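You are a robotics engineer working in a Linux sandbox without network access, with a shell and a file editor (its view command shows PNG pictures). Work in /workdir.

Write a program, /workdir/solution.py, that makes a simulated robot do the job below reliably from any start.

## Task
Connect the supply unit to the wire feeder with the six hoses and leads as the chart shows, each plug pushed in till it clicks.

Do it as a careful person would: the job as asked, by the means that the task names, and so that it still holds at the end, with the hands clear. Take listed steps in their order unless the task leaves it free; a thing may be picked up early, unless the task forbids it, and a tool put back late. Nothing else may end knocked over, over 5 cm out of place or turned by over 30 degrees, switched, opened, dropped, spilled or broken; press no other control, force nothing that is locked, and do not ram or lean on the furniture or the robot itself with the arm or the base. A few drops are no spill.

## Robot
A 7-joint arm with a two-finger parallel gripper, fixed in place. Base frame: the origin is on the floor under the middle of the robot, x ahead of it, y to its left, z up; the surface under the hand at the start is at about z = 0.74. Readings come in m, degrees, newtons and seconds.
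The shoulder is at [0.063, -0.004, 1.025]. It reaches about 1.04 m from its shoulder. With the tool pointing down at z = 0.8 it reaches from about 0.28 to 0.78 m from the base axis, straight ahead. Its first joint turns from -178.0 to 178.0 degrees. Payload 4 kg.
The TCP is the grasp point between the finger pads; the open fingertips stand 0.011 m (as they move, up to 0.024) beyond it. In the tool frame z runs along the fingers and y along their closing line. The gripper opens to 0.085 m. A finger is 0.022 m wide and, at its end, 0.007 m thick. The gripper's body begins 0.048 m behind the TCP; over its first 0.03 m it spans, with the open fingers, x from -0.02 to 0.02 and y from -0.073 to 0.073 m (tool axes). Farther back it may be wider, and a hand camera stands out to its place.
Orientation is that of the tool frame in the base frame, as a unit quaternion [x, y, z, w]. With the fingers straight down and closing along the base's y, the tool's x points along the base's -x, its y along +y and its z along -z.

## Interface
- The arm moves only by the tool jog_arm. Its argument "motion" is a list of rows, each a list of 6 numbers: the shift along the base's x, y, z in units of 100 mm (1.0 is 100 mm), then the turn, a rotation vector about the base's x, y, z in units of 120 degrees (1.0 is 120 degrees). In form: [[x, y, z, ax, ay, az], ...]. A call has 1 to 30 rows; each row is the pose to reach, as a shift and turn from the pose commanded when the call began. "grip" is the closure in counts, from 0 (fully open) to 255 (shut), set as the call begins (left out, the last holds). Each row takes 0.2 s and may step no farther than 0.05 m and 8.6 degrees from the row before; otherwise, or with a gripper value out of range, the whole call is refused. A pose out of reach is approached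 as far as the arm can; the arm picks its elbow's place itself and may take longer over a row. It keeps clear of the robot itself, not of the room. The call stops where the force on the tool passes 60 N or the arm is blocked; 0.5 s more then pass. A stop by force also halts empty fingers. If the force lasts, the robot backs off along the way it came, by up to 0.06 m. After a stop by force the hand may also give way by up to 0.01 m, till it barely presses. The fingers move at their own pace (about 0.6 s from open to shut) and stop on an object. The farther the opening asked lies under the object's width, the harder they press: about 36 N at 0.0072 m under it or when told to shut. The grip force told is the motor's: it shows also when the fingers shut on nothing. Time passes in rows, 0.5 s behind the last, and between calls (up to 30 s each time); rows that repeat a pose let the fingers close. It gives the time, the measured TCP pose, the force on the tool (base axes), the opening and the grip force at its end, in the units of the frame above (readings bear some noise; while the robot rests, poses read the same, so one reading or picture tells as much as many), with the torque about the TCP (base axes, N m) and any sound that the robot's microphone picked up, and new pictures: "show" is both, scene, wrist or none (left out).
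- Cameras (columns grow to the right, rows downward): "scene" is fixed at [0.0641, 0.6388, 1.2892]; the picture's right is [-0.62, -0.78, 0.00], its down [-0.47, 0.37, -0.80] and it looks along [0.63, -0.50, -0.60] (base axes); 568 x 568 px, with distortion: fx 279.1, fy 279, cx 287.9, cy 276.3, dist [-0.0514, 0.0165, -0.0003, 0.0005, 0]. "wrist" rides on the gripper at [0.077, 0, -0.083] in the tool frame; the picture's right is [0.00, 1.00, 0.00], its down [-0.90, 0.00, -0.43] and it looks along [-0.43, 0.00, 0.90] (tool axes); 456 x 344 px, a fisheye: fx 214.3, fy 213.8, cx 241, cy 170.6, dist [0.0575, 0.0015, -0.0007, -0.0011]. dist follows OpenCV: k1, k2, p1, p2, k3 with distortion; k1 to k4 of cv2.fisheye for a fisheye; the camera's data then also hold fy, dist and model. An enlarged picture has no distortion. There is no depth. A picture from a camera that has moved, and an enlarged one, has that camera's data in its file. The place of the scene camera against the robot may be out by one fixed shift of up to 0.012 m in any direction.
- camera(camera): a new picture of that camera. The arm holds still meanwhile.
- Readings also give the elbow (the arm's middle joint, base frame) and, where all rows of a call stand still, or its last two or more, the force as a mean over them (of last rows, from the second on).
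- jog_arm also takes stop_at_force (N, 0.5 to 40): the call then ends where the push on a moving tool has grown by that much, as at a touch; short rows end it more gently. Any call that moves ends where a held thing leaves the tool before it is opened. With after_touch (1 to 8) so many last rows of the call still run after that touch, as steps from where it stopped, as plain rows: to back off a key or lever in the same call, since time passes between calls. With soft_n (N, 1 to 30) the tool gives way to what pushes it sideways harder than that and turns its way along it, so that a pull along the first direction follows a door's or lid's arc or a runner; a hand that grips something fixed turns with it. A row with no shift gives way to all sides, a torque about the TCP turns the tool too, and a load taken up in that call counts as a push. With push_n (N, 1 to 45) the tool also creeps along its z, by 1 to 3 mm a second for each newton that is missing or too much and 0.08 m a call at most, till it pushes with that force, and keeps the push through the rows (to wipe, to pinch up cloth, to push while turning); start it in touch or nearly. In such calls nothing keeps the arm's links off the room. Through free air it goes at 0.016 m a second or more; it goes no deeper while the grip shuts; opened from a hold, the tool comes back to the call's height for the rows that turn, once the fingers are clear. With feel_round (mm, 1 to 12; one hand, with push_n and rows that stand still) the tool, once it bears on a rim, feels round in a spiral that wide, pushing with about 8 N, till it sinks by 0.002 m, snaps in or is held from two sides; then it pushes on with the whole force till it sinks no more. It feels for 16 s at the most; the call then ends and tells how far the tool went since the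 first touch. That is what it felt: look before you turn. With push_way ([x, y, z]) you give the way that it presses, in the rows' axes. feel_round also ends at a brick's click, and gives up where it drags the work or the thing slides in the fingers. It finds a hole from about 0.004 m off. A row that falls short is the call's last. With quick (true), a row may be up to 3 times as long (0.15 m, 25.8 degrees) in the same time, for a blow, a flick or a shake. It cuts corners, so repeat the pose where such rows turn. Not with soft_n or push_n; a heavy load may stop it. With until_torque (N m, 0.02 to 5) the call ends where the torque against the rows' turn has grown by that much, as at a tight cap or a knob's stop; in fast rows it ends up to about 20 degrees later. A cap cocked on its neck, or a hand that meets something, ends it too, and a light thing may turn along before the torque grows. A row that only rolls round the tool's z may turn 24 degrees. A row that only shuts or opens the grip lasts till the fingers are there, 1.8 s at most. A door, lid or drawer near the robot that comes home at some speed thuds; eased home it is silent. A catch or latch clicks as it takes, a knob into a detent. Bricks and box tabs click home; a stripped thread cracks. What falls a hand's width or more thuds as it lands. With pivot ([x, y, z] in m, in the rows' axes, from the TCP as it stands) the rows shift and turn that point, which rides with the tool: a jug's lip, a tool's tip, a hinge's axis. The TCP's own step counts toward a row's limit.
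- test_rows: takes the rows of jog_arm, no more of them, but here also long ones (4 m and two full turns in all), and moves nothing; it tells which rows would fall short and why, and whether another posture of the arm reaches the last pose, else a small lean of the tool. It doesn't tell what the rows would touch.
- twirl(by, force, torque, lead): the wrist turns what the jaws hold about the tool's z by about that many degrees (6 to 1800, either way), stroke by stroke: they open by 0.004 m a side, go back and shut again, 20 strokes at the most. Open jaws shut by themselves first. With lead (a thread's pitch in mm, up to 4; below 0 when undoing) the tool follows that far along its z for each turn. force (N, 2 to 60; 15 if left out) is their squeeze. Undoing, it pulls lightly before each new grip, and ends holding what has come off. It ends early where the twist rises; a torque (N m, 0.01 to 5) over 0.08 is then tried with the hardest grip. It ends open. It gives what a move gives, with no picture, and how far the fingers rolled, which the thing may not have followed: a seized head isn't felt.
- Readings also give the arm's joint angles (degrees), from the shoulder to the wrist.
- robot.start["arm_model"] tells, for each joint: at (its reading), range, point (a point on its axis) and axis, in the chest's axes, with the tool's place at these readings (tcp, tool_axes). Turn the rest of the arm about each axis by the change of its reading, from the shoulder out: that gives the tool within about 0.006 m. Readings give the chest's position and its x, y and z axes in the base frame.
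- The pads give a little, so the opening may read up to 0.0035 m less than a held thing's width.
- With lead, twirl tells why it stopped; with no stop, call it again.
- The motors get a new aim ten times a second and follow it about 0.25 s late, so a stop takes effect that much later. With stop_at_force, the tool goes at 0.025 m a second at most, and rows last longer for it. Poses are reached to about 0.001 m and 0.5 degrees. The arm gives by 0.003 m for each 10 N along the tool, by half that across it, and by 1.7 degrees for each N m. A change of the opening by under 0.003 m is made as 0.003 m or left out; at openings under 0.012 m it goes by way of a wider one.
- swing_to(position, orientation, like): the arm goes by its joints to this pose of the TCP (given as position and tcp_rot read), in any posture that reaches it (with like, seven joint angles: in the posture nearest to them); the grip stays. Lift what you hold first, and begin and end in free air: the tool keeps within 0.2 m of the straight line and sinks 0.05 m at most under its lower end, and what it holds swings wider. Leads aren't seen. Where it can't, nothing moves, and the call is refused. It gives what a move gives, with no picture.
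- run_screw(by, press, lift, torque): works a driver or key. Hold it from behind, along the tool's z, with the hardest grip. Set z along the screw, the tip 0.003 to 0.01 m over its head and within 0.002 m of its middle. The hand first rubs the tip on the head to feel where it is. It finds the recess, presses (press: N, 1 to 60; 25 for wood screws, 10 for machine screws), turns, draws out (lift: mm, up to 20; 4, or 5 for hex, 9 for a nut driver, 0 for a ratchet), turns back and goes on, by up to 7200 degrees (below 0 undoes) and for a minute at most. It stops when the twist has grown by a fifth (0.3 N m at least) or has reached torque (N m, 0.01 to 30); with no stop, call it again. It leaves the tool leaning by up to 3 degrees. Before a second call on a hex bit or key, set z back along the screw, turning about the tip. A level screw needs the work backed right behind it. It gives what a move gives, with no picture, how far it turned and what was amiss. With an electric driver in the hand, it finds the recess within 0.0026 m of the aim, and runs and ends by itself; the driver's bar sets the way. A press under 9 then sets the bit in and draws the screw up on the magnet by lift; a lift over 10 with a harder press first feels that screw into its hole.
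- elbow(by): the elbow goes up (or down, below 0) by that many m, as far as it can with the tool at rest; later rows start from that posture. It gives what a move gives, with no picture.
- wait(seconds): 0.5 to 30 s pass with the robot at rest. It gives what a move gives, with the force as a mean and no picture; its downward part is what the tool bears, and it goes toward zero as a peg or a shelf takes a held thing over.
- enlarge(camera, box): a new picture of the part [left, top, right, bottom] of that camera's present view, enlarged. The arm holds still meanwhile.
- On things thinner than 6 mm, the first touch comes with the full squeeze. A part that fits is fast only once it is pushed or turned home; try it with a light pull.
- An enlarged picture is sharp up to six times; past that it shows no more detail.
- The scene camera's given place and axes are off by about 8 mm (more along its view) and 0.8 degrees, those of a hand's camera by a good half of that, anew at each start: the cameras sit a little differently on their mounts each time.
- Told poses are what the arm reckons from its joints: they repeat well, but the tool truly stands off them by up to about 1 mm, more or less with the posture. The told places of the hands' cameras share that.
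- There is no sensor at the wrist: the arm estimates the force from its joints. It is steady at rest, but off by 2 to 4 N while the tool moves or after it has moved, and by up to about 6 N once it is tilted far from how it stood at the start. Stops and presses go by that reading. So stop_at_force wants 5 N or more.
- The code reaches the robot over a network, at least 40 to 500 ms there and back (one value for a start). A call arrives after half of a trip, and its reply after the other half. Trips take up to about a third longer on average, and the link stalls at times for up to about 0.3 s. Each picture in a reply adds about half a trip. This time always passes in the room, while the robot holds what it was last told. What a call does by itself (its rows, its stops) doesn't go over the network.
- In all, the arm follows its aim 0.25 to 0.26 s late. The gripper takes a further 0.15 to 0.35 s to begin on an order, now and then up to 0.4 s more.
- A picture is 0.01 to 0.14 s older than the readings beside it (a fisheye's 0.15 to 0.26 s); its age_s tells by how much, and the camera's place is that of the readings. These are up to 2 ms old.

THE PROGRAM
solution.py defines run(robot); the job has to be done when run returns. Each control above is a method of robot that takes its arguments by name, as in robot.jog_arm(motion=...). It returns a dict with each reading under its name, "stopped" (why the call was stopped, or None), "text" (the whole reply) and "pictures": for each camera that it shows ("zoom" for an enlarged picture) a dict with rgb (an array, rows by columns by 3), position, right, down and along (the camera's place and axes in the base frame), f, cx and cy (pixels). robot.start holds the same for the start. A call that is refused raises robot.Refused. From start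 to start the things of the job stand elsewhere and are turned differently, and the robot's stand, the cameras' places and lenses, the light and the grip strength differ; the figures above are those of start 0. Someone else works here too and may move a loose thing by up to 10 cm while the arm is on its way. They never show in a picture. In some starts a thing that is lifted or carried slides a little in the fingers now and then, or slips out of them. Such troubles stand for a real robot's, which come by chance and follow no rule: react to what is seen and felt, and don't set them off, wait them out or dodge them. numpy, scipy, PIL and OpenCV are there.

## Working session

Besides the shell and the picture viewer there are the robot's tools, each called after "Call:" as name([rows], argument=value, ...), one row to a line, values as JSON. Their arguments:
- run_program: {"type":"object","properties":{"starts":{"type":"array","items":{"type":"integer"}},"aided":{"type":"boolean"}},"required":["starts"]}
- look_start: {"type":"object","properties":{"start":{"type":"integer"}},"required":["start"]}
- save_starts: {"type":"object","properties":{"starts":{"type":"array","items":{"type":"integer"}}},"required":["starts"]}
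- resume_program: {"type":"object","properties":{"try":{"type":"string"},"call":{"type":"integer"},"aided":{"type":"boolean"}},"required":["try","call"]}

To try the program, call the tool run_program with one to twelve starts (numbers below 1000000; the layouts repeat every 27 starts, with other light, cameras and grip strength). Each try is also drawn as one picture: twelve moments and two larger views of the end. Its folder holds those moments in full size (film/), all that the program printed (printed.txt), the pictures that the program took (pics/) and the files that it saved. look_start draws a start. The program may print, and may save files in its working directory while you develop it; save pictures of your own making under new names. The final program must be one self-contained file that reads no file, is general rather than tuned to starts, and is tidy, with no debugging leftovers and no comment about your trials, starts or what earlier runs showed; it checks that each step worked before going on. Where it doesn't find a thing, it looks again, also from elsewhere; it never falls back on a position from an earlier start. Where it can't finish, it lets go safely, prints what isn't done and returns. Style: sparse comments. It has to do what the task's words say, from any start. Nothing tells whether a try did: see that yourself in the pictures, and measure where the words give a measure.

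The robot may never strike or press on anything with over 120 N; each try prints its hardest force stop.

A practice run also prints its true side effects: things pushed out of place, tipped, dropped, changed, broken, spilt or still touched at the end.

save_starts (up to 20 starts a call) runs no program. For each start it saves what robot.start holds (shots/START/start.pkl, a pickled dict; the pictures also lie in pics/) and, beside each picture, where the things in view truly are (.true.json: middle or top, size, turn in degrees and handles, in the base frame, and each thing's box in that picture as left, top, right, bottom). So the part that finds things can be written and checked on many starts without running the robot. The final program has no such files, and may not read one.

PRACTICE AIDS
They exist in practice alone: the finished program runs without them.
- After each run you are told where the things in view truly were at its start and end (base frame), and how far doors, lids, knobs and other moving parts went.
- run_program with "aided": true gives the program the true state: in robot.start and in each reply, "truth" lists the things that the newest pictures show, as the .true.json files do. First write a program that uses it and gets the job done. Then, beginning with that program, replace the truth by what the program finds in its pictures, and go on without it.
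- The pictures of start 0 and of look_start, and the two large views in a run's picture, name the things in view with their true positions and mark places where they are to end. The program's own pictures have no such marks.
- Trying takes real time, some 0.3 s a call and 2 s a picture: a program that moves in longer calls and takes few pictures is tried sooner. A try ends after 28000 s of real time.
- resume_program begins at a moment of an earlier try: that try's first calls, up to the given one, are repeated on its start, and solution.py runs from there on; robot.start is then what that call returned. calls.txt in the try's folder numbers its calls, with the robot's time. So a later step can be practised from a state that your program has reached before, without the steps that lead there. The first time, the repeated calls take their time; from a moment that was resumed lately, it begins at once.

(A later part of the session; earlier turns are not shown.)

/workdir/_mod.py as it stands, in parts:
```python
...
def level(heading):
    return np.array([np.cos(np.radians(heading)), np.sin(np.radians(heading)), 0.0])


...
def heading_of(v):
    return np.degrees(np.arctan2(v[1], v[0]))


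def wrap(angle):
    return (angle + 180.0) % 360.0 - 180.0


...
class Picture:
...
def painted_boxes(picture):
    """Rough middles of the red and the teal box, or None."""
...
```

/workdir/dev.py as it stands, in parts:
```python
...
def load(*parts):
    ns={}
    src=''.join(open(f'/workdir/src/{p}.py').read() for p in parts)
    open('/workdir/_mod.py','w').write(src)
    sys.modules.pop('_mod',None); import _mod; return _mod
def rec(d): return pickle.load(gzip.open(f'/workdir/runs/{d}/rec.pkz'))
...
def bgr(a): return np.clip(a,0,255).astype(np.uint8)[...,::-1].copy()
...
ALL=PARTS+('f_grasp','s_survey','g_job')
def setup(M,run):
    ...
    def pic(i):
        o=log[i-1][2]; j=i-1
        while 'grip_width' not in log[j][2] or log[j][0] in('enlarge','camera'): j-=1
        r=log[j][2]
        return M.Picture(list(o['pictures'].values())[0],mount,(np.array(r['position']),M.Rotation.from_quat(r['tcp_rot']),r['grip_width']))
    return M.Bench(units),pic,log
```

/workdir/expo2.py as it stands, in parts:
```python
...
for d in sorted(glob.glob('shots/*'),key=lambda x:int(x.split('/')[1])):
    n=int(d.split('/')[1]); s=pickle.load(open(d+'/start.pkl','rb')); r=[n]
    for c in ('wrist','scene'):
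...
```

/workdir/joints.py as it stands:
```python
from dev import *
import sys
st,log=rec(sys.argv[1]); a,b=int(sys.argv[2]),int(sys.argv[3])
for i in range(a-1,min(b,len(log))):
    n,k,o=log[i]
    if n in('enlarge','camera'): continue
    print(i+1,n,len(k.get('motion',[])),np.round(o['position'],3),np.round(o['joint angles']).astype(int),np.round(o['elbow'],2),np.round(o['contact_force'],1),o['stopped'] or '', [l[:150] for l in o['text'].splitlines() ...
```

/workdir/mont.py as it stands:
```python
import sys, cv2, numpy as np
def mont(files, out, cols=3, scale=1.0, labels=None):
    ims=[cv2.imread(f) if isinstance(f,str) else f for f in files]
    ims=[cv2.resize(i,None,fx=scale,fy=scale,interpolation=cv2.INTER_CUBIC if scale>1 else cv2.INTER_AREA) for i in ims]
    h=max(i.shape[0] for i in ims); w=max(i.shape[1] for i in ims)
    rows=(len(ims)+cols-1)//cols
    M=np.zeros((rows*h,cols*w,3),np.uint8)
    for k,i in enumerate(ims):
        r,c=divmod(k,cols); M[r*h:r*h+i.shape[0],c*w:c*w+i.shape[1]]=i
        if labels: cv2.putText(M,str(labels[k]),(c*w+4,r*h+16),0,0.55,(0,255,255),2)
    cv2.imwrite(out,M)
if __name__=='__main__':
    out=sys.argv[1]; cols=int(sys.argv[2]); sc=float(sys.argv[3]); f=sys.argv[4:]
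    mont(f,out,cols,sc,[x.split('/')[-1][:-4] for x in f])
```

Call:
run_program(starts=[151,157,140,135,136,138,139,142,143,144,145,149])

```text
start 151: the program ran to its end; ended at 759 s after 447 calls; force stops 0; side effects: none; picture: runs/027_start151/film.png
truly, at the start (base frame, m): black current lead middle [0.505, 0.175, 0.746]; black plug middle [0.514, 0.473, 0.751], turned -6.0 degrees; black plug middle [0.501, -0.123, 0.751], turned -2.0 degrees; blue coolant hose middle [0.389, 0.279, 0.746]; blue plug middle [0.451, 0.567, 0.749], turned -8.0 degrees; blue plug middle [0.25, 0.023, 0.749], turned 142.0 degrees; red coolant hose middle [0.603, 0.157, 0.744]; red plug middle [0.61, 0.455, 0.749], turned 2.0 degrees; red plug middle [0.594, -0.141, 0.749], turned 4.0 degrees; green gas hose middle [0.49, 0.174, 0.747]; green plug middle [0.477, 0.461, 0.749], turned 170.0 degrees; green plug middle [0.623, -0.079, 0.749], turned 38.0 degrees; grey control lead middle [0.494, 0.071, 0.745]; grey plug middle [0.546, 0.363, 0.749], turned 174.0 degrees; grey plug middle [0.47, -0.223, 0.749], turned 1.0 degrees; yellow sensing lead middle [0.387, 0.062, 0.744]
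truly, at the end (base frame, m): black current lead middle [0.506, 0.243, 0.76]; black plug middle [0.629, 0.435, 0.785], turned -89.0 degrees; black plug middle [0.629, 0.05, 0.785], turned -92.0 degrees; blue coolant hose middle [0.505, 0.195, 0.765]; blue plug middle [0.628, 0.389, 0.785], turned -88.0 degrees; blue plug middle [0.628, 0.004, 0.785], turned -138.0 degrees; red coolant hose middle [0.479, 0.221, 0.763]; red plug middle [0.628, 0.343, 0.785], turned -90.0 degrees; red plug middle [0.627, 0.095, 0.785], turned -90.0 degrees; green gas hose middle [0.505, 0.109, 0.762]; green plug middle [0.628, 0.297, 0.784], turned -17.0 degrees; green plug middle [0.628, -0.089, 0.785], turned -92.0 degrees; grey control lead middle [0.515, 0.058, 0.76]; grey plug middle [0.626, 0.251, 0.786], turned -142.0 degrees; grey plug middle [0.626, -0.135, 0.786], turned -87.0 degrees; yellow sensing lead middle [0.479, 0.085, 0.762]
Trying again: the green lead slipped out of the fingers.
All twelve plugs are home.

start 157: the program ran to its end; ended at 674 s after 400 calls; force stops 0; side effects: none; picture: runs/027_start157/film.png
truly, at the start (base frame, m): black current lead middle [0.458, 0.279, 0.745]; black plug middle [0.456, 0.578, 0.751], turned 4.0 degrees; black plug middle [0.46, -0.02, 0.751], turned 4.0 degrees; blue coolant hose middle [0.282, 0.191, 0.744]; blue plug middle [0.259, 0.488, 0.749], turned 7.0 degrees; blue plug middle [0.305, -0.106, 0.749], turned 7.0 degrees; red coolant hose middle [0.572, 0.172, 0.744]; red plug middle [0.553, 0.47, 0.749], turned 6.0 degrees; red plug middle [0.59, -0.125, 0.749], turned 6.0 degrees; green gas hose middle [0.408, 0.258, 0.744]; green plug middle [0.408, 0.556, 0.749], turned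 2.0 degrees; green plug middle [0.409, -0.04, 0.749], turned 2.0 degrees; grey control lead middle [0.49, 0.19, 0.744]; grey plug middle [0.512, 0.485, 0.749], turned -3.0 degrees; grey plug middle [0.469, -0.106, 0.749], turned -3.0 degrees; yellow sensing lead middle [0.368, 0.22, 0.744]
truly, at the end (base frame, m): black current lead middle [0.454, 0.339, 0.765]; black plug middle [0.579, 0.535, 0.785], turned -92.0 degrees; black plug middle [0.579, 0.149, 0.785], turned -115.0 degrees; blue coolant hose middle [0.454, 0.296, 0.773]; blue plug middle [0.578, 0.489, 0.785], turned -92.0 degrees; blue plug middle [0.578, 0.103, 0.785], turned -93.0 degrees; red coolant hose middle [0.444, 0.338, 0.758]; red plug middle [0.578, 0.443, 0.785], turned -85.0 degrees; red plug middle [0.578, 0.195, 0.785], turned 91.0 degrees; green gas hose middle [0.454, 0.208, 0.765]; green plug middle [0.578, 0.397, 0.785], turned -16.0 degrees; green plug middle [0.578, 0.011, 0.785], turned -92.0 degrees; grey control lead middle [0.457, 0.169, 0.761]; grey plug middle [0.576, 0.351, 0.785], turned -84.0 degrees; grey plug middle [0.576, -0.035, 0.785], turned -82.0 degrees; yellow sensing lead middle [0.428, 0.18, 0.763]
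All twelve plugs are home.

start 140: the program ran to its end; ended at 907 s after 479 calls; force stops 0; side effects: none; picture: runs/027_start140/film.png
truly, at the start (base frame, m): black current lead middle [0.453, 0.12, 0.745]; black plug middle [0.458, 0.418, 0.751], turned 2.0 degrees; black plug middle [0.447, -0.179, 0.751], turned 2.0 degrees; blue coolant hose middle [0.314, 0.088, 0.744]; blue plug middle [0.296, 0.385, 0.749], turned 6.0 degrees; blue plug middle [0.331, -0.21, 0.749], turned 6.0 degrees; red coolant hose middle [0.551, 0.235, 0.744]; red plug middle [0.567, 0.532, 0.749], turned -3.0 degrees; red plug middle [0.536, -0.063, 0.749], turned 0.0 degrees; green gas hose middle [0.428, 0.199, 0.744]; green plug middle [0.43, 0.497, 0.749], turned 2.0 degrees; green plug middle [0.425, -0.099, 0.749], turned 2.0 degrees; grey control lead middle [0.568, 0.13, 0.744]; grey plug middle [0.584, 0.426, 0.749], turned -3.0 degrees; grey plug middle [0.565, -0.167, 0.749], turned 2.0 degrees; yellow sensing lead middle [0.355, 0.265, 0.744]
truly, at the end (base frame, m): black current lead middle [0.457, 0.292, 0.76]; black plug middle [0.579, 0.485, 0.785], turned -85.0 degrees; black plug middle [0.579, 0.099, 0.785], turned -121.0 degrees; blue coolant hose middle [0.454, 0.245, 0.772]; blue plug middle [0.578, 0.439, 0.785], turned -90.0 degrees; blue plug middle [0.578, 0.053, 0.785], turned 122.0 degrees; red coolant hose middle [0.434, 0.279, 0.76]; red plug middle [0.578, 0.393, 0.785], turned -88.0 degrees; red plug middle [0.578, 0.145, 0.785], turned 92.0 degrees; green gas hose middle [0.454, 0.152, 0.764]; green plug middle [0.578, 0.347, 0.785], turned -42.0 degrees; green plug middle [0.578, -0.039, 0.785], turned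 -90.0 degrees; grey control lead middle [0.456, 0.118, 0.763]; grey plug middle [0.576, 0.301, 0.785], turned -90.0 degrees; grey plug middle [0.576, -0.085, 0.785], turned -89.0 degrees; yellow sensing lead middle [0.429, 0.136, 0.763]
Trying again: the green plug was missed.
All twelve plugs are home.

start 135: the program ran to its end; ended at 737 s after 420 calls; force stops 0; side effects: none; picture: runs/027_start135/film.png
truly, at the start (base frame, m): black current lead middle [0.505, 0.15, 0.745]; black plug middle [0.505, 0.449, 0.751], turned 3.0 degrees; black plug middle [0.505, -0.149, 0.751], turned 3.0 degrees; blue coolant hose middle [0.407, 0.274, 0.745]; blue plug middle [0.424, 0.571, 0.749], turned 176.0 degrees; blue plug middle [0.442, -0.018, 0.749], turned 14.0 degrees; red coolant hose middle [0.604, 0.076, 0.744]; red plug middle [0.618, 0.373, 0.749], turned 0.0 degrees; red plug middle [0.59, -0.222, 0.749], turned 0.0 degrees; green gas hose middle [0.393, 0.047, 0.746]; green plug middle [0.389, 0.344, 0.749], turned -109.0 degrees; green plug middle [0.378, -0.25, 0.749], turned -1.0 degrees; grey control lead middle [0.563, 0.176, 0.744]; grey plug middle [0.577, 0.473, 0.749], turned -1.0 degrees; grey plug middle [0.55, -0.12, 0.749], turned -1.0 degrees; yellow sensing lead middle [0.48, 0.049, 0.744]
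truly, at the end (base frame, m): black current lead middle [0.506, 0.241, 0.761]; black plug middle [0.629, 0.435, 0.785], turned -86.0 degrees; black plug middle [0.629, 0.049, 0.785], turned 146.0 degrees; blue coolant hose middle [0.503, 0.195, 0.772]; blue plug middle [0.628, 0.389, 0.785], turned -90.0 degrees; blue plug middle [0.628, 0.003, 0.785], turned -93.0 degrees; red coolant hose middle [0.482, 0.227, 0.761]; red plug middle [0.628, 0.343, 0.785], turned 79.0 degrees; red plug middle [0.628, 0.095, 0.785], turned 92.0 degrees; green gas hose middle [0.503, 0.103, 0.768]; green plug middle [0.628, 0.297, 0.785], turned -84.0 degrees; green plug middle [0.628, -0.089, 0.785], turned -90.0 degrees; grey control lead middle [0.507, 0.061, 0.76]; grey plug middle [0.626, 0.251, 0.785], turned 97.0 degrees; grey plug middle [0.626, -0.135, 0.785], turned -83.0 degrees; yellow sensing lead middle [0.479, 0.085, 0.76]
Trying again: the yellow plug sits badly in the fingers.
All twelve plugs are home.

start 136: the program ran to its end; ended at 761 s after 432 calls; force stops 0; side effects: none; picture: runs/027_start136/film.png
truly, at the start (base frame, m): black current lead middle [0.506, 0.129, 0.745]; black plug middle [0.509, 0.428, 0.751], turned 3.0 degrees; black plug middle [0.502, -0.17, 0.751], turned 3.0 degrees; blue coolant hose middle [0.378, 0.043, 0.744]; blue plug middle [0.377, 0.341, 0.749], turned 2.0 degrees; blue plug middle [0.378, -0.255, 0.749], turned 2.0 degrees; red coolant hose middle [0.611, 0.171, 0.744]; red plug middle [0.604, 0.469, 0.749], turned 4.0 degrees; red plug middle [0.617, -0.127, 0.749], turned 3.0 degrees; green gas hose middle [0.452, 0.037, 0.744]; green plug middle [0.472, 0.334, 0.749], turned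 -2.0 degrees; green plug middle [0.431, -0.26, 0.749], turned -2.0 degrees; grey control lead middle [0.546, 0.205, 0.744]; grey plug middle [0.549, 0.501, 0.749], turned 1.0 degrees; grey plug middle [0.544, -0.092, 0.749], turned 1.0 degrees; yellow sensing lead middle [0.436, 0.211, 0.744]
truly, at the end (base frame, m): black current lead middle [0.51, 0.231, 0.76]; black plug middle [0.629, 0.435, 0.785], turned -86.0 degrees; black plug middle [0.629, 0.049, 0.785], turned 149.0 degrees; blue coolant hose middle [0.504, 0.195, 0.772]; blue plug middle [0.628, 0.389, 0.785], turned -92.0 degrees; blue plug middle [0.628, 0.003, 0.785], turned 123.0 degrees; red coolant hose middle [0.482, 0.223, 0.759]; red plug middle [0.628, 0.343, 0.785], turned 82.0 degrees; red plug middle [0.628, 0.095, 0.785], turned 93.0 degrees; green gas hose middle [0.504, 0.103, 0.765]; green plug middle [0.628, 0.297, 0.785], turned -88.0 degrees; green plug middle [0.628, -0.088, 0.785], turned -90.0 degrees; grey control lead middle [0.523, 0.088, 0.764]; grey plug middle [0.626, 0.251, 0.785], turned 98.0 degrees; grey plug middle [0.626, -0.134, 0.785], turned 85.0 degrees; yellow sensing lead middle [0.479, 0.087, 0.763]
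All twelve plugs are home.

start 138: the program ran to its end; ended at 826 s after 411 calls; force stops 0; side effects: none; picture: runs/027_start138/film.png
truly, at the start (base frame, m): black current lead middle [0.512, 0.099, 0.745]; black plug middle [0.514, 0.398, 0.751], turned 3.0 degrees; black plug middle [0.509, -0.2, 0.751], turned 3.0 degrees; blue coolant hose middle [0.354, 0.064, 0.744]; blue plug middle [0.343, 0.362, 0.749], turned 4.0 degrees; blue plug middle [0.365, -0.234, 0.749], turned 4.0 degrees; red coolant hose middle [0.596, 0.067, 0.744]; red plug middle [0.584, 0.365, 0.749], turned 4.0 degrees; red plug middle [0.606, -0.231, 0.749], turned 4.0 degrees; green gas hose middle [0.489, 0.199, 0.744]; green plug middle [0.505, 0.496, 0.749], turned -1.0 degrees; green plug middle [0.473, -0.099, 0.749], turned -1.0 degrees; grey control lead middle [0.539, -0.016, 0.744]; grey plug middle [0.549, 0.28, 0.749], turned 0.0 degrees; grey plug middle [0.531, -0.312, 0.749], turned 0.0 degrees; yellow sensing lead middle [0.453, 0.062, 0.744]
truly, at the end (base frame, m): black current lead middle [0.504, 0.187, 0.767]; black plug middle [0.629, 0.385, 0.785], turned 90.0 degrees; black plug middle [0.628, -0.001, 0.785], turned 90.0 degrees; blue coolant hose middle [0.504, 0.147, 0.774]; blue plug middle [0.628, 0.339, 0.785], turned -91.0 degrees; blue plug middle [0.628, -0.047, 0.785], turned -92.0 degrees; red coolant hose middle [0.488, 0.189, 0.758]; red plug middle [0.628, 0.293, 0.785], turned -89.0 degrees; red plug middle [0.628, 0.045, 0.785], turned -129.0 degrees; green gas hose middle [0.505, 0.058, 0.767]; green plug middle [0.628, 0.247, 0.785], turned 29.0 degrees; green plug middle [0.628, -0.139, 0.785],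 turned -93.0 degrees; grey control lead middle [0.506, 0.017, 0.761]; grey plug middle [0.626, 0.201, 0.785], turned 124.0 degrees; grey plug middle [0.626, -0.185, 0.785], turned -84.0 degrees; yellow sensing lead middle [0.478, 0.031, 0.764]
All twelve plugs are home.

start 139: the program ran to its end; ended at 845 s after 419 calls; force stops 0; side effects: none; picture: runs/027_start139/film.png
truly, at the start (base frame, m): black current lead middle [0.508, 0.178, 0.746]; black plug middle [0.504, 0.477, 0.751], turned 0.0 degrees; black plug middle [0.512, -0.121, 0.751], turned 11.0 degrees; blue coolant hose middle [0.346, 0.158, 0.744]; blue plug middle [0.343, 0.456, 0.749], turned 3.0 degrees; blue plug middle [0.349, -0.14, 0.749], turned 3.0 degrees; red coolant hose middle [0.608, 0.07, 0.744]; red plug middle [0.593, 0.367, 0.749], turned 5.0 degrees; red plug middle [0.621, -0.228, 0.749], turned 5.0 degrees; green gas hose middle [0.421, 0.039, 0.744]; green plug middle [0.45, 0.336, 0.749], turned -4.0 degrees; green plug middle [0.391, -0.257, 0.749], turned -3.0 degrees; grey control lead middle [0.561, 0.219, 0.744]; grey plug middle [0.571, 0.516, 0.749], turned -1.0 degrees; grey plug middle [0.552, -0.077, 0.749], turned -1.0 degrees; yellow sensing lead middle [0.499, 0.03, 0.744]
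truly, at the end (base frame, m): black current lead middle [0.506, 0.241, 0.762]; black plug middle [0.629, 0.435, 0.785], turned -82.0 degrees; black plug middle [0.629, 0.049, 0.785], turned 92.0 degrees; blue coolant hose middle [0.504, 0.197, 0.772]; blue plug middle [0.628, 0.389, 0.785], turned 47.0 degrees; blue plug middle [0.628, 0.003, 0.785], turned 3.0 degrees; red coolant hose middle [0.483, 0.214, 0.762]; red plug middle [0.628, 0.343, 0.785], turned 87.0 degrees; red plug middle [0.628, 0.095, 0.785], turned 92.0 degrees; green gas hose middle [0.504, 0.106, 0.767]; green plug middle [0.628, 0.297, 0.785], turned -93.0 degrees; green plug middle [0.628, -0.088, 0.785], turned 87.0 degrees; grey control lead middle [0.511, 0.071, 0.76]; grey plug middle [0.626, 0.251, 0.785], turned 143.0 degrees; grey plug middle [0.626, -0.135, 0.786], turned -87.0 degrees; yellow sensing lead middle [0.484, 0.067, 0.76]
Trying again: the fingers met something beside the yellow plug.
All twelve plugs are home.

start 142: the program ran to its end; ended at 784 s after 438 calls; force stops 0; side effects: none; picture: runs/027_start142/film.png
truly, at the start (base frame, m): black current lead middle [0.51, 0.202, 0.745]; black plug middle [0.513, 0.5, 0.751], turned 4.0 degrees; black plug middle [0.506, -0.097, 0.751], turned 3.0 degrees; blue coolant hose middle [0.451, 0.313, 0.746]; blue plug middle [0.424, 0.597, 0.749], turned 172.0 degrees; blue plug middle [0.599, 0.067, 0.749], turned 43.0 degrees; red coolant hose middle [0.546, 0.112, 0.744]; red plug middle [0.578, 0.408, 0.749], turned -4.0 degrees; red plug middle [0.513, -0.184, 0.749], turned -4.0 degrees; green gas hose middle [0.461, 0.2, 0.744]; green plug middle [0.46, 0.498, 0.749], turned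 4.0 degrees; green plug middle [0.46, -0.098, 0.749], turned 4.0 degrees; grey control lead middle [0.585, 0.217, 0.744]; grey plug middle [0.621, 0.511, 0.749], turned -5.0 degrees; grey plug middle [0.55, -0.078, 0.749], turned -5.0 degrees; yellow sensing lead middle [0.36, 0.124, 0.744]
truly, at the end (base frame, m): black current lead middle [0.506, 0.292, 0.761]; black plug middle [0.629, 0.485, 0.785], turned -82.0 degrees; black plug middle [0.629, 0.099, 0.785], turned -99.0 degrees; blue coolant hose middle [0.503, 0.246, 0.767]; blue plug middle [0.628, 0.439, 0.785], turned -90.0 degrees; blue plug middle [0.628, 0.053, 0.785], turned -91.0 degrees; red coolant hose middle [0.494, 0.244, 0.762]; red plug middle [0.628, 0.393, 0.785], turned -90.0 degrees; red plug middle [0.628, 0.145, 0.785], turned -91.0 degrees; green gas hose middle [0.504, 0.154, 0.764]; green plug middle [0.627, 0.347, 0.785], turned -33.0 degrees; green plug middle [0.628, -0.039, 0.785], turned -93.0 degrees; grey control lead middle [0.508, 0.111, 0.76]; grey plug middle [0.626, 0.301, 0.785], turned 90.0 degrees; grey plug middle [0.626, -0.085, 0.785], turned 90.0 degrees; yellow sensing lead middle [0.478, 0.135, 0.763]
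All twelve plugs are home.

start 143: the program ran to its end; ended at 709 s after 417 calls; force stops 0; side effects: none; picture: runs/027_start143/film.png
truly, at the start (base frame, m): black current lead middle [0.536, 0.018, 0.747]; black plug middle [0.491, 0.312, 0.751], turned 2.0 degrees; black plug middle [0.579, -0.276, 0.751], turned 1.0 degrees; blue coolant hose middle [0.328, 0.043, 0.744]; blue plug middle [0.299, 0.339, 0.749], turned 8.0 degrees; blue plug middle [0.357, -0.254, 0.749], turned 8.0 degrees; red coolant hose middle [0.591, 0.156, 0.744]; red plug middle [0.597, 0.454, 0.749], turned 1.0 degrees; red plug middle [0.584, -0.142, 0.749], turned 1.0 degrees; green gas hose middle [0.393, 0.003, 0.744]; green plug middle [0.394, 0.301, 0.749], turned 2.0 degrees; green plug middle [0.394, -0.295, 0.749], turned 3.0 degrees; grey control lead middle [0.536, 0.134, 0.744]; grey plug middle [0.542, 0.43, 0.749], turned -1.0 degrees; grey plug middle [0.526, -0.161, 0.749], turned 7.0 degrees; yellow sensing lead middle [0.449, 0.197, 0.744]
truly, at the end (base frame, m): black current lead middle [0.505, 0.19, 0.763]; black plug middle [0.629, 0.385, 0.785], turned 86.0 degrees; black plug middle [0.629, -0.001, 0.785], turned 90.0 degrees; blue coolant hose middle [0.504, 0.146, 0.771]; blue plug middle [0.628, 0.339, 0.785], turned -88.0 degrees; blue plug middle [0.628, -0.047, 0.785], turned 122.0 degrees; red coolant hose middle [0.508, 0.164, 0.758]; red plug middle [0.628, 0.294, 0.785], turned 87.0 degrees; red plug middle [0.628, 0.045, 0.785], turned 92.0 degrees; green gas hose middle [0.504, 0.056, 0.768]; green plug middle [0.628, 0.247, 0.785], turned -74.0 degrees; green plug middle [0.628, -0.139, 0.785], turned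 -99.0 degrees; grey control lead middle [0.52, 0.033, 0.761]; grey plug middle [0.626, 0.202, 0.785], turned 111.0 degrees; grey plug middle [0.626, -0.185, 0.785], turned -90.0 degrees; yellow sensing lead middle [0.479, 0.032, 0.76]
Trying again: the grey lead slipped out of the fingers.
All twelve plugs are home.

start 144: the program ran to its end; ended at 877 s after 420 calls; force stops 0; side effects: none; picture: runs/027_start144/film.png
truly, at the start (base frame, m): black current lead middle [0.37, 0.211, 0.746]; black plug middle [0.442, 0.497, 0.751], turned -27.0 degrees; black plug middle [0.367, -0.086, 0.751], turned -173.0 degrees; blue coolant hose middle [0.272, 0.185, 0.744]; blue plug middle [0.255, 0.482, 0.749], turned 7.0 degrees; blue plug middle [0.288, -0.113, 0.749], turned 9.0 degrees; red coolant hose middle [0.579, 0.203, 0.744]; red plug middle [0.57, 0.501, 0.749], turned 4.0 degrees; red plug middle [0.587, -0.095, 0.749], turned 4.0 degrees; green gas hose middle [0.407, 0.312, 0.744]; green plug middle [0.416, 0.608, 0.749], turned -11.0 degrees; green plug middle [0.407, 0.014, 0.749], turned 0.0 degrees; grey control lead middle [0.49, 0.3, 0.744]; grey plug middle [0.499, 0.596, 0.749], turned 0.0 degrees; grey plug middle [0.481, 0.004, 0.749], turned 0.0 degrees; yellow sensing lead middle [0.314, 0.305, 0.744]
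truly, at the end (base frame, m): black current lead middle [0.456, 0.393, 0.76]; black plug middle [0.579, 0.585, 0.785], turned -87.0 degrees; black plug middle [0.579, 0.199, 0.785], turned -93.0 degrees; blue coolant hose middle [0.454, 0.347, 0.772]; blue plug middle [0.578, 0.539, 0.785], turned -94.0 degrees; blue plug middle [0.578, 0.153, 0.785], turned -92.0 degrees; red coolant hose middle [0.432, 0.367, 0.762]; red plug middle [0.578, 0.493, 0.785], turned 89.0 degrees; red plug middle [0.578, 0.245, 0.785], turned 91.0 degrees; green gas hose middle [0.458, 0.26, 0.763]; green plug middle [0.578, 0.447, 0.785], turned 5.0 degrees; green plug middle [0.578, 0.062, 0.785], turned -93.0 degrees; grey control lead middle [0.459, 0.212, 0.761]; grey plug middle [0.576, 0.401, 0.786], turned -143.0 degrees; grey plug middle [0.576, 0.015, 0.786], turned -86.0 degrees; yellow sensing lead middle [0.429, 0.234, 0.762]
All twelve plugs are home.

start 145: the program ran to its end; ended at 723 s after 419 calls; force stops 0; side effects: none; picture: runs/027_start145/film.png
truly, at the start (base frame, m): black current lead middle [0.456, 0.262, 0.745]; black plug middle [0.456, 0.561, 0.751], turned 3.0 degrees; black plug middle [0.455, -0.037, 0.751], turned 3.0 degrees; blue coolant hose middle [0.299, 0.297, 0.744]; blue plug middle [0.32, 0.594, 0.749], turned -2.0 degrees; blue plug middle [0.277, 0.0, 0.749], turned -2.0 degrees; red coolant hose middle [0.54, 0.333, 0.744]; red plug middle [0.539, 0.631, 0.749], turned 2.0 degrees; red plug middle [0.54, 0.035, 0.749], turned 2.0 degrees; green gas hose middle [0.426, 0.355, 0.744]; green plug middle [0.427, 0.057, 0.749], turned 2.0 degrees; grey control lead middle [0.503, 0.279, 0.744];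 grey plug middle [0.503, 0.575, 0.749], turned 1.0 degrees; grey plug middle [0.504, -0.018, 0.749], turned 1.0 degrees; yellow sensing lead middle [0.38, 0.195, 0.744]; yellow plug middle [0.369, 0.493, 0.749], turned 4.0 degrees
truly, at the end (base frame, m): black current lead middle [0.455, 0.386, 0.765]; black plug middle [0.579, 0.585, 0.785], turned 89.0 degrees; black plug middle [0.579, 0.199, 0.785], turned -177.0 degrees; blue coolant hose middle [0.453, 0.347, 0.772]; blue plug middle [0.578, 0.539, 0.785], turned -97.0 degrees; blue plug middle [0.578, 0.153, 0.785], turned -92.0 degrees; red coolant hose middle [0.435, 0.378, 0.757]; red plug middle [0.578, 0.493, 0.785], turned -90.0 degrees; red plug middle [0.578, 0.245, 0.785], turned 129.0 degrees; green gas hose middle [0.455, 0.26, 0.767]; green plug middle [0.578, 0.447, 0.785], turned -85.0 degrees; green plug middle [0.578, 0.062, 0.785], turned -92.0 degrees; grey control lead middle [0.456, 0.212, 0.761]; grey plug middle [0.576, 0.401, 0.785], turned 133.0 degrees; grey plug middle [0.576, 0.015, 0.785], turned -89.0 degrees; yellow sensing lead middle [0.428, 0.231, 0.764]
All twelve plugs are home.

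start 149: the program ran to its end; ended at 922 s after 428 calls; force stops 0; side effects: none; picture: runs/027_start149/film.png
truly, at the start (base frame, m): black current lead middle [0.501, 0.111, 0.745]; black plug middle [0.502, 0.41, 0.751], turned 3.0 degrees; black plug middle [0.5, -0.188, 0.751], turned 4.0 degrees; blue coolant hose middle [0.3, 0.031, 0.744]; blue plug middle [0.305, 0.329, 0.749], turned 1.0 degrees; blue plug middle [0.294, -0.267, 0.749], turned 1.0 degrees; red coolant hose middle [0.607, 0.112, 0.744]; red plug middle [0.601, 0.41, 0.749], turned 3.0 degrees; red plug middle [0.612, -0.186, 0.749], turned 3.0 degrees; green gas hose middle [0.462, 0.081, 0.745]; green plug middle [0.456, 0.378, 0.749], turned -86.0 degrees; green plug middle [0.455, -0.216, 0.749], turned 1.0 degrees; grey control lead middle [0.561, 0.088, 0.744]; grey plug middle [0.549, 0.385, 0.749], turned 4.0 degrees; grey plug middle [0.574, -0.208, 0.749], turned 4.0 degrees; yellow sensing lead middle [0.457, 0.195, 0.744]
truly, at the end (base frame, m): black current lead middle [0.504, 0.19, 0.766]; black plug middle [0.629, 0.385, 0.785], turned -86.0 degrees; black plug middle [0.629, -0.001, 0.785], turned 107.0 degrees; blue coolant hose middle [0.504, 0.146, 0.772]; blue plug middle [0.628, 0.339, 0.785], turned -91.0 degrees; blue plug middle [0.628, -0.046, 0.785], turned -110.0 degrees; red coolant hose middle [0.486, 0.181, 0.757]; red plug middle [0.628, 0.294, 0.785], turned 38.0 degrees; red plug middle [0.628, 0.045, 0.785], turned 91.0 degrees; green gas hose middle [0.505, 0.057, 0.769]; green plug middle [0.628, 0.247, 0.785], turned -93.0 degrees; green plug middle [0.628, -0.138, 0.785], turned 82.0 degrees; grey control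 lead middle [0.506, 0.02, 0.764]; grey plug middle [0.626, 0.201, 0.785], turned -120.0 degrees; grey plug middle [0.626, -0.185, 0.785], turned -86.0 degrees; yellow sensing lead middle [0.481, 0.045, 0.762]
All twelve plugs are home.
```

```bash
cd /workdir; grep -v "push" runs/027_start140/log.txt | grep TROUBLE -B8 -A10 | cut -c1-150; python3 clear.py 027 2>&1 | cut -c1-150 | tail -14; grep -h "  ! " runs/02[67]*/log.txt | grep -v snap | cut -d' ' -f4- | sed -E 's/row [0-9]+/row N/' | cut -c1-110 | sort | uniq -c; grep -h "press home\|FLIPPED" runs/02[67]*/log.txt | wc -l
```

```text
385 --- free the green plug in socket 5 of the wire feeder [-0.332 0.164 0.009]
385 ways [(4.5, 'green', 1, 'body'), (5.3, 'green', 1, 'cable'), (6.4, 'grey', 1, 'body')]
387 top green 0.9217 [-0.332 0.163 0.0087] -77.95 0.5721
388 hover [0.417 0.821 0.306]
389 near green 0.9401 [-0.332 0.163 0.0093] -78.07 0.2218
389 grasp [-78.1 0.222 -25] 6.053 False width 0.0071 -0.001095 [-0.362 0.146 0.0319]
391 down [-0.0005 -0.0004 0.0003] [1.9 1.2 2]
392 shut 0 [0.7 -0.5 3.3]
392 TROUBLE the green plug was missed
399 --- free the green plug in socket 5 of the wire feeder [-0.332 0.17 0.009]
399 ways [(6.7, 'green', 1, 'cable'), (6.8, 'grey', 1, 'body')]
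402 hover [0.0729 -0.0671 -0.815]
402 grasp [127 -0 0] 2.92 False width 0.0075 0.002147 [-0.292 0.178 0.0279]
404 down [-0.0003 -0.0001 -0.0015] [-2 -0.8 3.1]
405 shut 0.0047 [0.6 -2.5 5.5]
405 free place [-0.32 0.132 0.009] 6.597 0.2258 tail 0.04076
415 === connect the green plug in socket 5 of the wire feeder
417 top green 0.9885 [-0.316 0.117 0.0087] -54.6 0.6803
418 hover [0.0515 -0.124 0.406]
027_start135 146 1 1 0.2 0.018 [0.055 0.016 0.067] None False 123 === connect the yellow plug in socket 6 of the
027_start135 144 2 2 1.4 0.018 [0.055 0.018 0.067] None False 123 === connect the yellow plug in socket 6 of the
027_start135 143 2 2 2.0 0.018 [0.055 0.018 0.068] None False 123 === connect the yellow plug in socket 6 of the
3
      1 ! jog_arm None ['out of reach, approached as far as the arm can: row N (row 9: joint 1 at its end (1 is at the
     10 ! jog_arm stopped in row N: the force on the tool changed by as much as was asked; the commanded pose now lies
      4 ! jog_arm stopped in row N: the held thing left the tool; the commanded pose is now the measured one []
0
```

View /workdir/runs/027_start140/film.png

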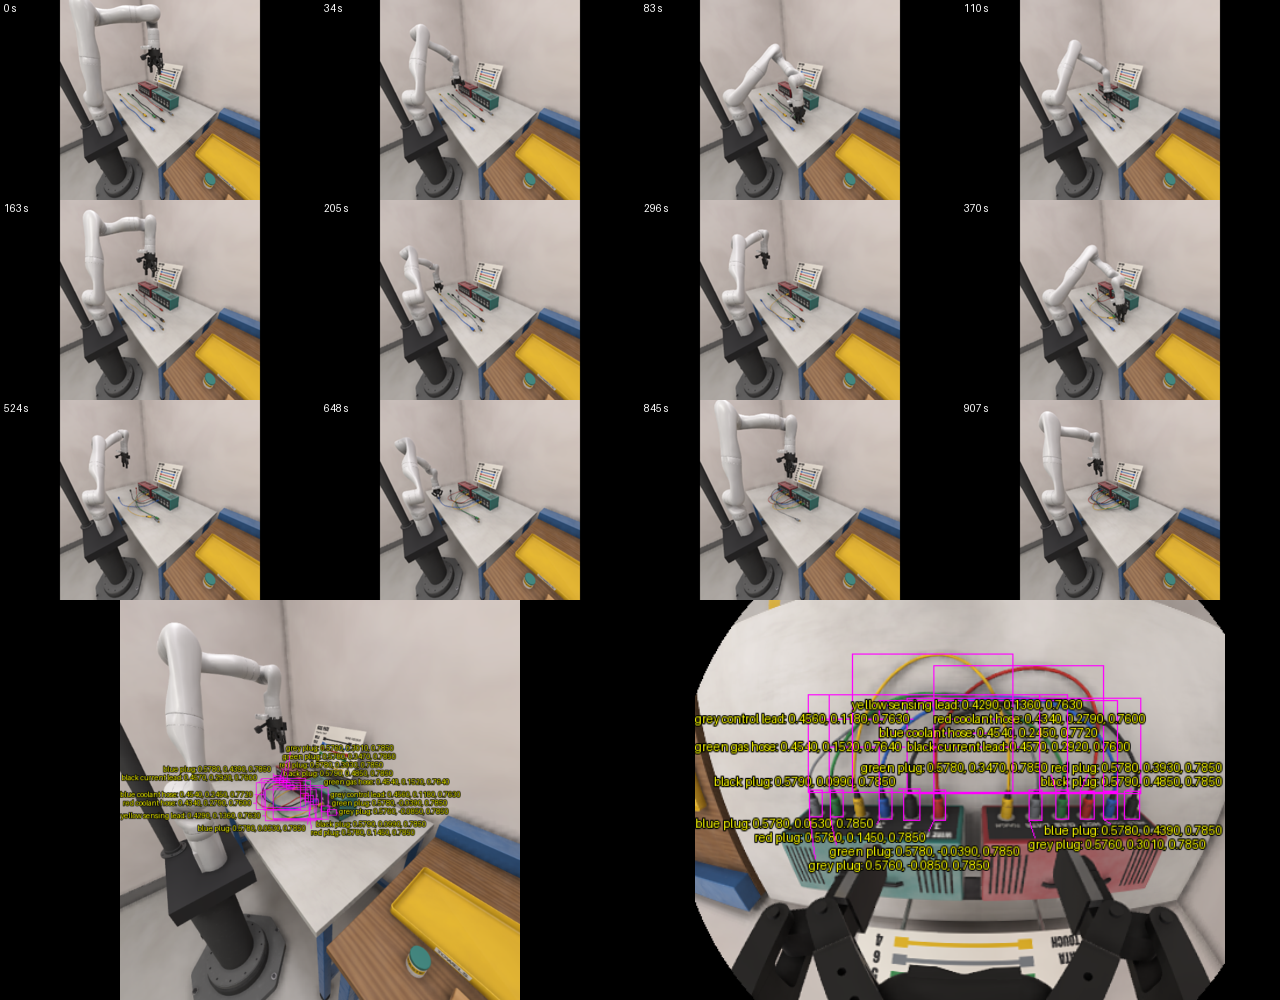

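```bash
cd /workdir && grep -n "joint 1" runs/02[67]*/log.txt | cut -c1-260; r=$(grep -l "joint 1" runs/02[67]*/log.txt | cut -d/ -f2); c=$(grep -h "joint 1" runs/02[67]*/log.txt | cut -d' ' -f1); python3 joints.py $r $((c-8)) $((c+8)) | cut -c1-120; grep -h "joint 1" -B3 -A4 runs/$r/log.txt | cut -c1-140; sed -n '/^123 ===/,/^15[0-9] ===/p' runs/027_start135/log.txt | cut -c1-130 | head -30
```

```text
runs/026_start124/log.txt:1:1   ! jog_arm None ['out of reach, approached as far as the arm can: row 9 (row 9: joint 1 at its end (1 is at the shoulder); short by 0.024 m and 0.0 degrees)']
-6 jog_arm 5 [0.658 0.049 0.945] [ 30  45  51  72 143 -71  20] [0.32 0.15 1.32] [2.7 0.4 1.9]  []
-4 jog_arm 6 [0.659 0.25  0.945] [ 45  52  52  57 143 -78  -3] [0.3  0.23 1.28] [2.3 1.2 1.2]  []
-2 jog_arm 4 [0.659 0.377 0.944] [ 46  59  50  38 138 -85 -18] [0.32 0.26 1.23] [1.8 1.7 1.6]  []
0 jog_arm 8 [0.523 0.149 1.057] [ 50  31  57  74 154 -88   4] [0.21 0.17 1.38] [1.9 1.7 1.8]  []
1 jog_arm 11 [ 0.288 -0.28   1.156] [-176  -28  -84   78  -28  103  -94] [0.26 0.03 1.39] [1.3 2.2 1.1]  ['out of reach,
4 swing_to 0 [0.412 0.086 1.105] [ 58   8  53  90 174 -85  -3] [0.1  0.05 1.44] [ 0.8  2.3 -0.5]  []
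5 jog_arm 9 [0.506 0.368 0.942] [ 91  42  64 100 151 -34 -21] [0.06 0.28 1.34] [ 2.4  1.9 -1.8]  []
7 jog_arm 12 [ 0.526 -0.094  0.942] [ -7  14  14 124 126 -19  70] [ 0.16 -0.02  1.43] [1.5 0.9 1.8]  []
9 jog_arm 8 [ 0.544 -0.056  0.885] [  1  29  19 102 153 -45  68] [ 0.27 -0.    1.39] [-0.7  1.2  1.3]  []
1   ! jog_arm None ['out of reach, approached as far as the arm can: row 9 (row 9: joint 1 at its end (1 is at the shoulder); short by 0.024
20 calibrated [-0.0006 0.0045 0.0066 -0.0028 -0.0048 -0.0015] 0.1926 27 [Unit(middle=array([0.64512599, 0.3199832 , 0.78354654]), heading=np
26 chart {'yellow': (5, 3), 'black': (0, 1), 'green': (3, 4), 'blue': (1, 2), 'red': (2, 0), 'grey': (4, 5)} 0.445
30 --- free the blue plug in socket 3 of the wire feeder [-0.129 0.394 0.009]
30 ways [(4.2, 'blue', 1, 'cable')]
123 === connect the yellow plug in socket 6 of the supply unit
125 top yellow 0.9487 [0.201 0.225 0.0087] 89.55 0.2298
126 hover [-0.0649 -0.196 -0.223]
127 near yellow 0.9393 [0.201 0.225 0.0084] 89.71 -0.1352
127 grasp [89.6 9.9 0] 2.959 True width 0.018 0.002043 [0.198 0.225 0.0295]
129 down [-0.0006 -0.0005 -0.0013] [0.1 -1 3.5]
130 shut 0.0179 [-0.9 -1.2 3.4]
132 hand yellow 1.097 [0.0568 0.0957 0.0472] 0.5698 1.405
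132   in hand [0.0025 0.0013 0.0244] [-0.988 0.0029 0.153] tip moved [0.291 1.4 1.6]
134 hand yellow 1.064 [0.0553 0.0505 0.045] 0.1608 -0.1419
134   in hand [0.0024 0.0014 0.024] [-0.987 0.0014 0.16] tip moved [-0.0948 0.088 -0.145]
134 hole [0.781 0.0007 0.375]
136   push 0.2997 [0.0235 -0.172 -0.933]
137   push -1.601 [0.368 -4 -0.598]
138   push 0.799 [0.27 -5.4 -0.662]
139   push 3.299 [0.379 -6.4 -0.53]
140   push 3.499 [0.283 -9.3 -0.565]
141   push 7.398 [0.344 -10.1 -0.559]
142   push 10.3 [0.231 -11.1 -0.79]
143   push 13.2 [0.432 -11.6 -0.954]
144   ! jog_arm None ['heard: snap']
144   push 8.399 [0.452 -15.8 -1.2]
152 === connect the grey plug in socket 5 of the supply unit
```

```bash
cd /workdir && cat > _t.py <<'E'
from dev import *
M=load(*ALL)
true={}
for f in glob.glob('runs/0[12]*/log.txt'):
    l=[x for x in open(f) if 'calibrated' in x]
    if l:
        l=l[0]; true[int(f.split('start')[1].split('/')[0])%27]=eval(l[l.index('[Unit'):],dict(Unit=M.Unit,array=np.array,np=np))
print(len(true))
errs=[];ims=[];lab=[]
sts=[(int(d.split('/')[1]),pickle.load(open(d+'/start.pkl','rb'))) for d in glob.glob('shots/*')]+[(124,rec('026_start124')[0])]
for n,s in sts:
    f=M.painted_boxes(M.Picture(s['pictures']['scene']))
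    if not f: print(n,'none'); ims.append(bgr(np.asarray(s['pictures']['scene']['rgb']))); lab.append(str(n)); continue
    if n%27 not in true: continue
    h=M.heading_of(f[0]-f[1])-90
    e=[np.linalg.norm((m-0.06*M.level(h)-u.middle)[:2]) for m,u in zip(f,true[n%27])]
    errs.append((max(e),M.wrap(h-true[n%27][0].heading),n))
print(np.round(sorted(errs)[-6:],3), np.round(sorted(errs,key=lambda e:abs(e[1]))[-4:],3))
mont(ims,'v/a.png',4,0.5,lab)
E
python3 _t.py; for f in runs/02[0-7]*/log.txt; do grep calibrated $f | cut -d' ' -f1; done | sort | uniq -c
```

```text
27
21 none
254 none
206 none
124 none
[[  0.084  -1.15  257.   ]
 [  0.084   0.118 205.   ]
 [  0.084  -0.908 240.   ]
 [  0.091  -1.937  13.   ]
 [  0.093  -1.677 249.   ]
 [  0.112  -1.864  12.   ]] [[  0.091  -1.937  13.   ]
 [  0.042  -2.165  19.   ]
 [  0.053  -2.197 259.   ]
 [  0.068  -2.566 210.   ]]
     59 17
      1 20
```

View /workdir/v/a.png

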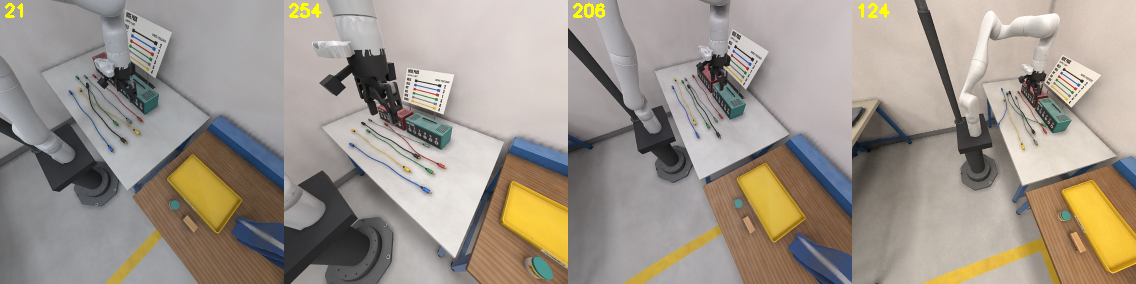

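```bash
cd /workdir && cat > _t.py <<'E'
from dev import *
M=load(*ALL)
true={}
for f in glob.glob('runs/0[12]*/log.txt'):
    l=[x for x in open(f) if 'calibrated' in x]
    if l:
        l=l[0]; true[int(f.split('start')[1].split('/')[0])%27]=eval(l[l.index('[Unit'):],dict(Unit=M.Unit,array=np.array,np=np))
sts=[(int(d.split('/')[1]),pickle.load(open(d+'/start.pkl','rb'))) for d in glob.glob('shots/*')]+[(124,rec('026_start124')[0])]
for cam in ('scene','wrist'):
    errs=[];none=[]
    for n,s in sts:
        f=M.painted_boxes(M.Picture(s['pictures'][cam]))
        if not f: none.append(n); continue
        h=M.heading_of(f[0]-f[1])-90
        e=[m-0.06*M.level(h)-u.middle for m,u in zip(f,true[n%27])]; u=true[n%27][0]
        errs.append((max(np.linalg.norm(x[:2]) for x in e),e[0]@u.left,e[0]@u.ahead,e[1]@u.left,e[1]@u.ahead,M.wrap(h-u.heading),n))
    print(cam,len(none),[n for n in none if n in(21,254,206,124)]); print(np.round(sorted(errs)[-4:],3)); print(np.round(np.median(errs,0),3), np.round(np.abs(errs).max(0),3))
    print(np.round([e for e in errs if e[-1] in (21,254,206,124)],3))
E
python3 _t.py
```

```text
scene 4 [21, 254, 206, 124]
[[  0.084   0.07    0.047   0.014   0.041  -0.908 240.   ]
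 [  0.091   0.085   0.032   0.012   0.018  -1.937  13.   ]
 [  0.093   0.078   0.051   0.014   0.039  -1.677 249.   ]
 [  0.112   0.098   0.054   0.013   0.04   -1.864  12.   ]]
[  0.038   0.007   0.021  -0.01    0.016  -0.658 216.5  ] [  0.112   0.098   0.06    0.064   0.055   2.566 259.   ]
[]
wrist 47 []
[[  0.099  -0.069   0.011  -0.099  -0.004  -2.321  11.   ]
 [  0.105  -0.025   0.021  -0.104   0.016  -0.747 212.   ]
 [  0.107   0.106   0.015   0.076   0.02    0.81  201.   ]
 [  0.134  -0.069   0.032  -0.132   0.02   -1.684 241.   ]]
[  0.063   0.021   0.016  -0.035   0.019   0.585 204.   ] [  0.134   0.106   0.036   0.132   0.037   4.147 259.   ]
[[  0.094  -0.054   0.014  -0.093   0.013  -0.114  21.   ]
 [  0.062   0.06    0.016  -0.035   0.026   1.32  254.   ]
 [  0.082  -0.03    0.011  -0.082   0.005  -0.92  206.   ]
 [  0.08    0.08    0.005  -0.007   0.022   2.356 124.   ]]
```

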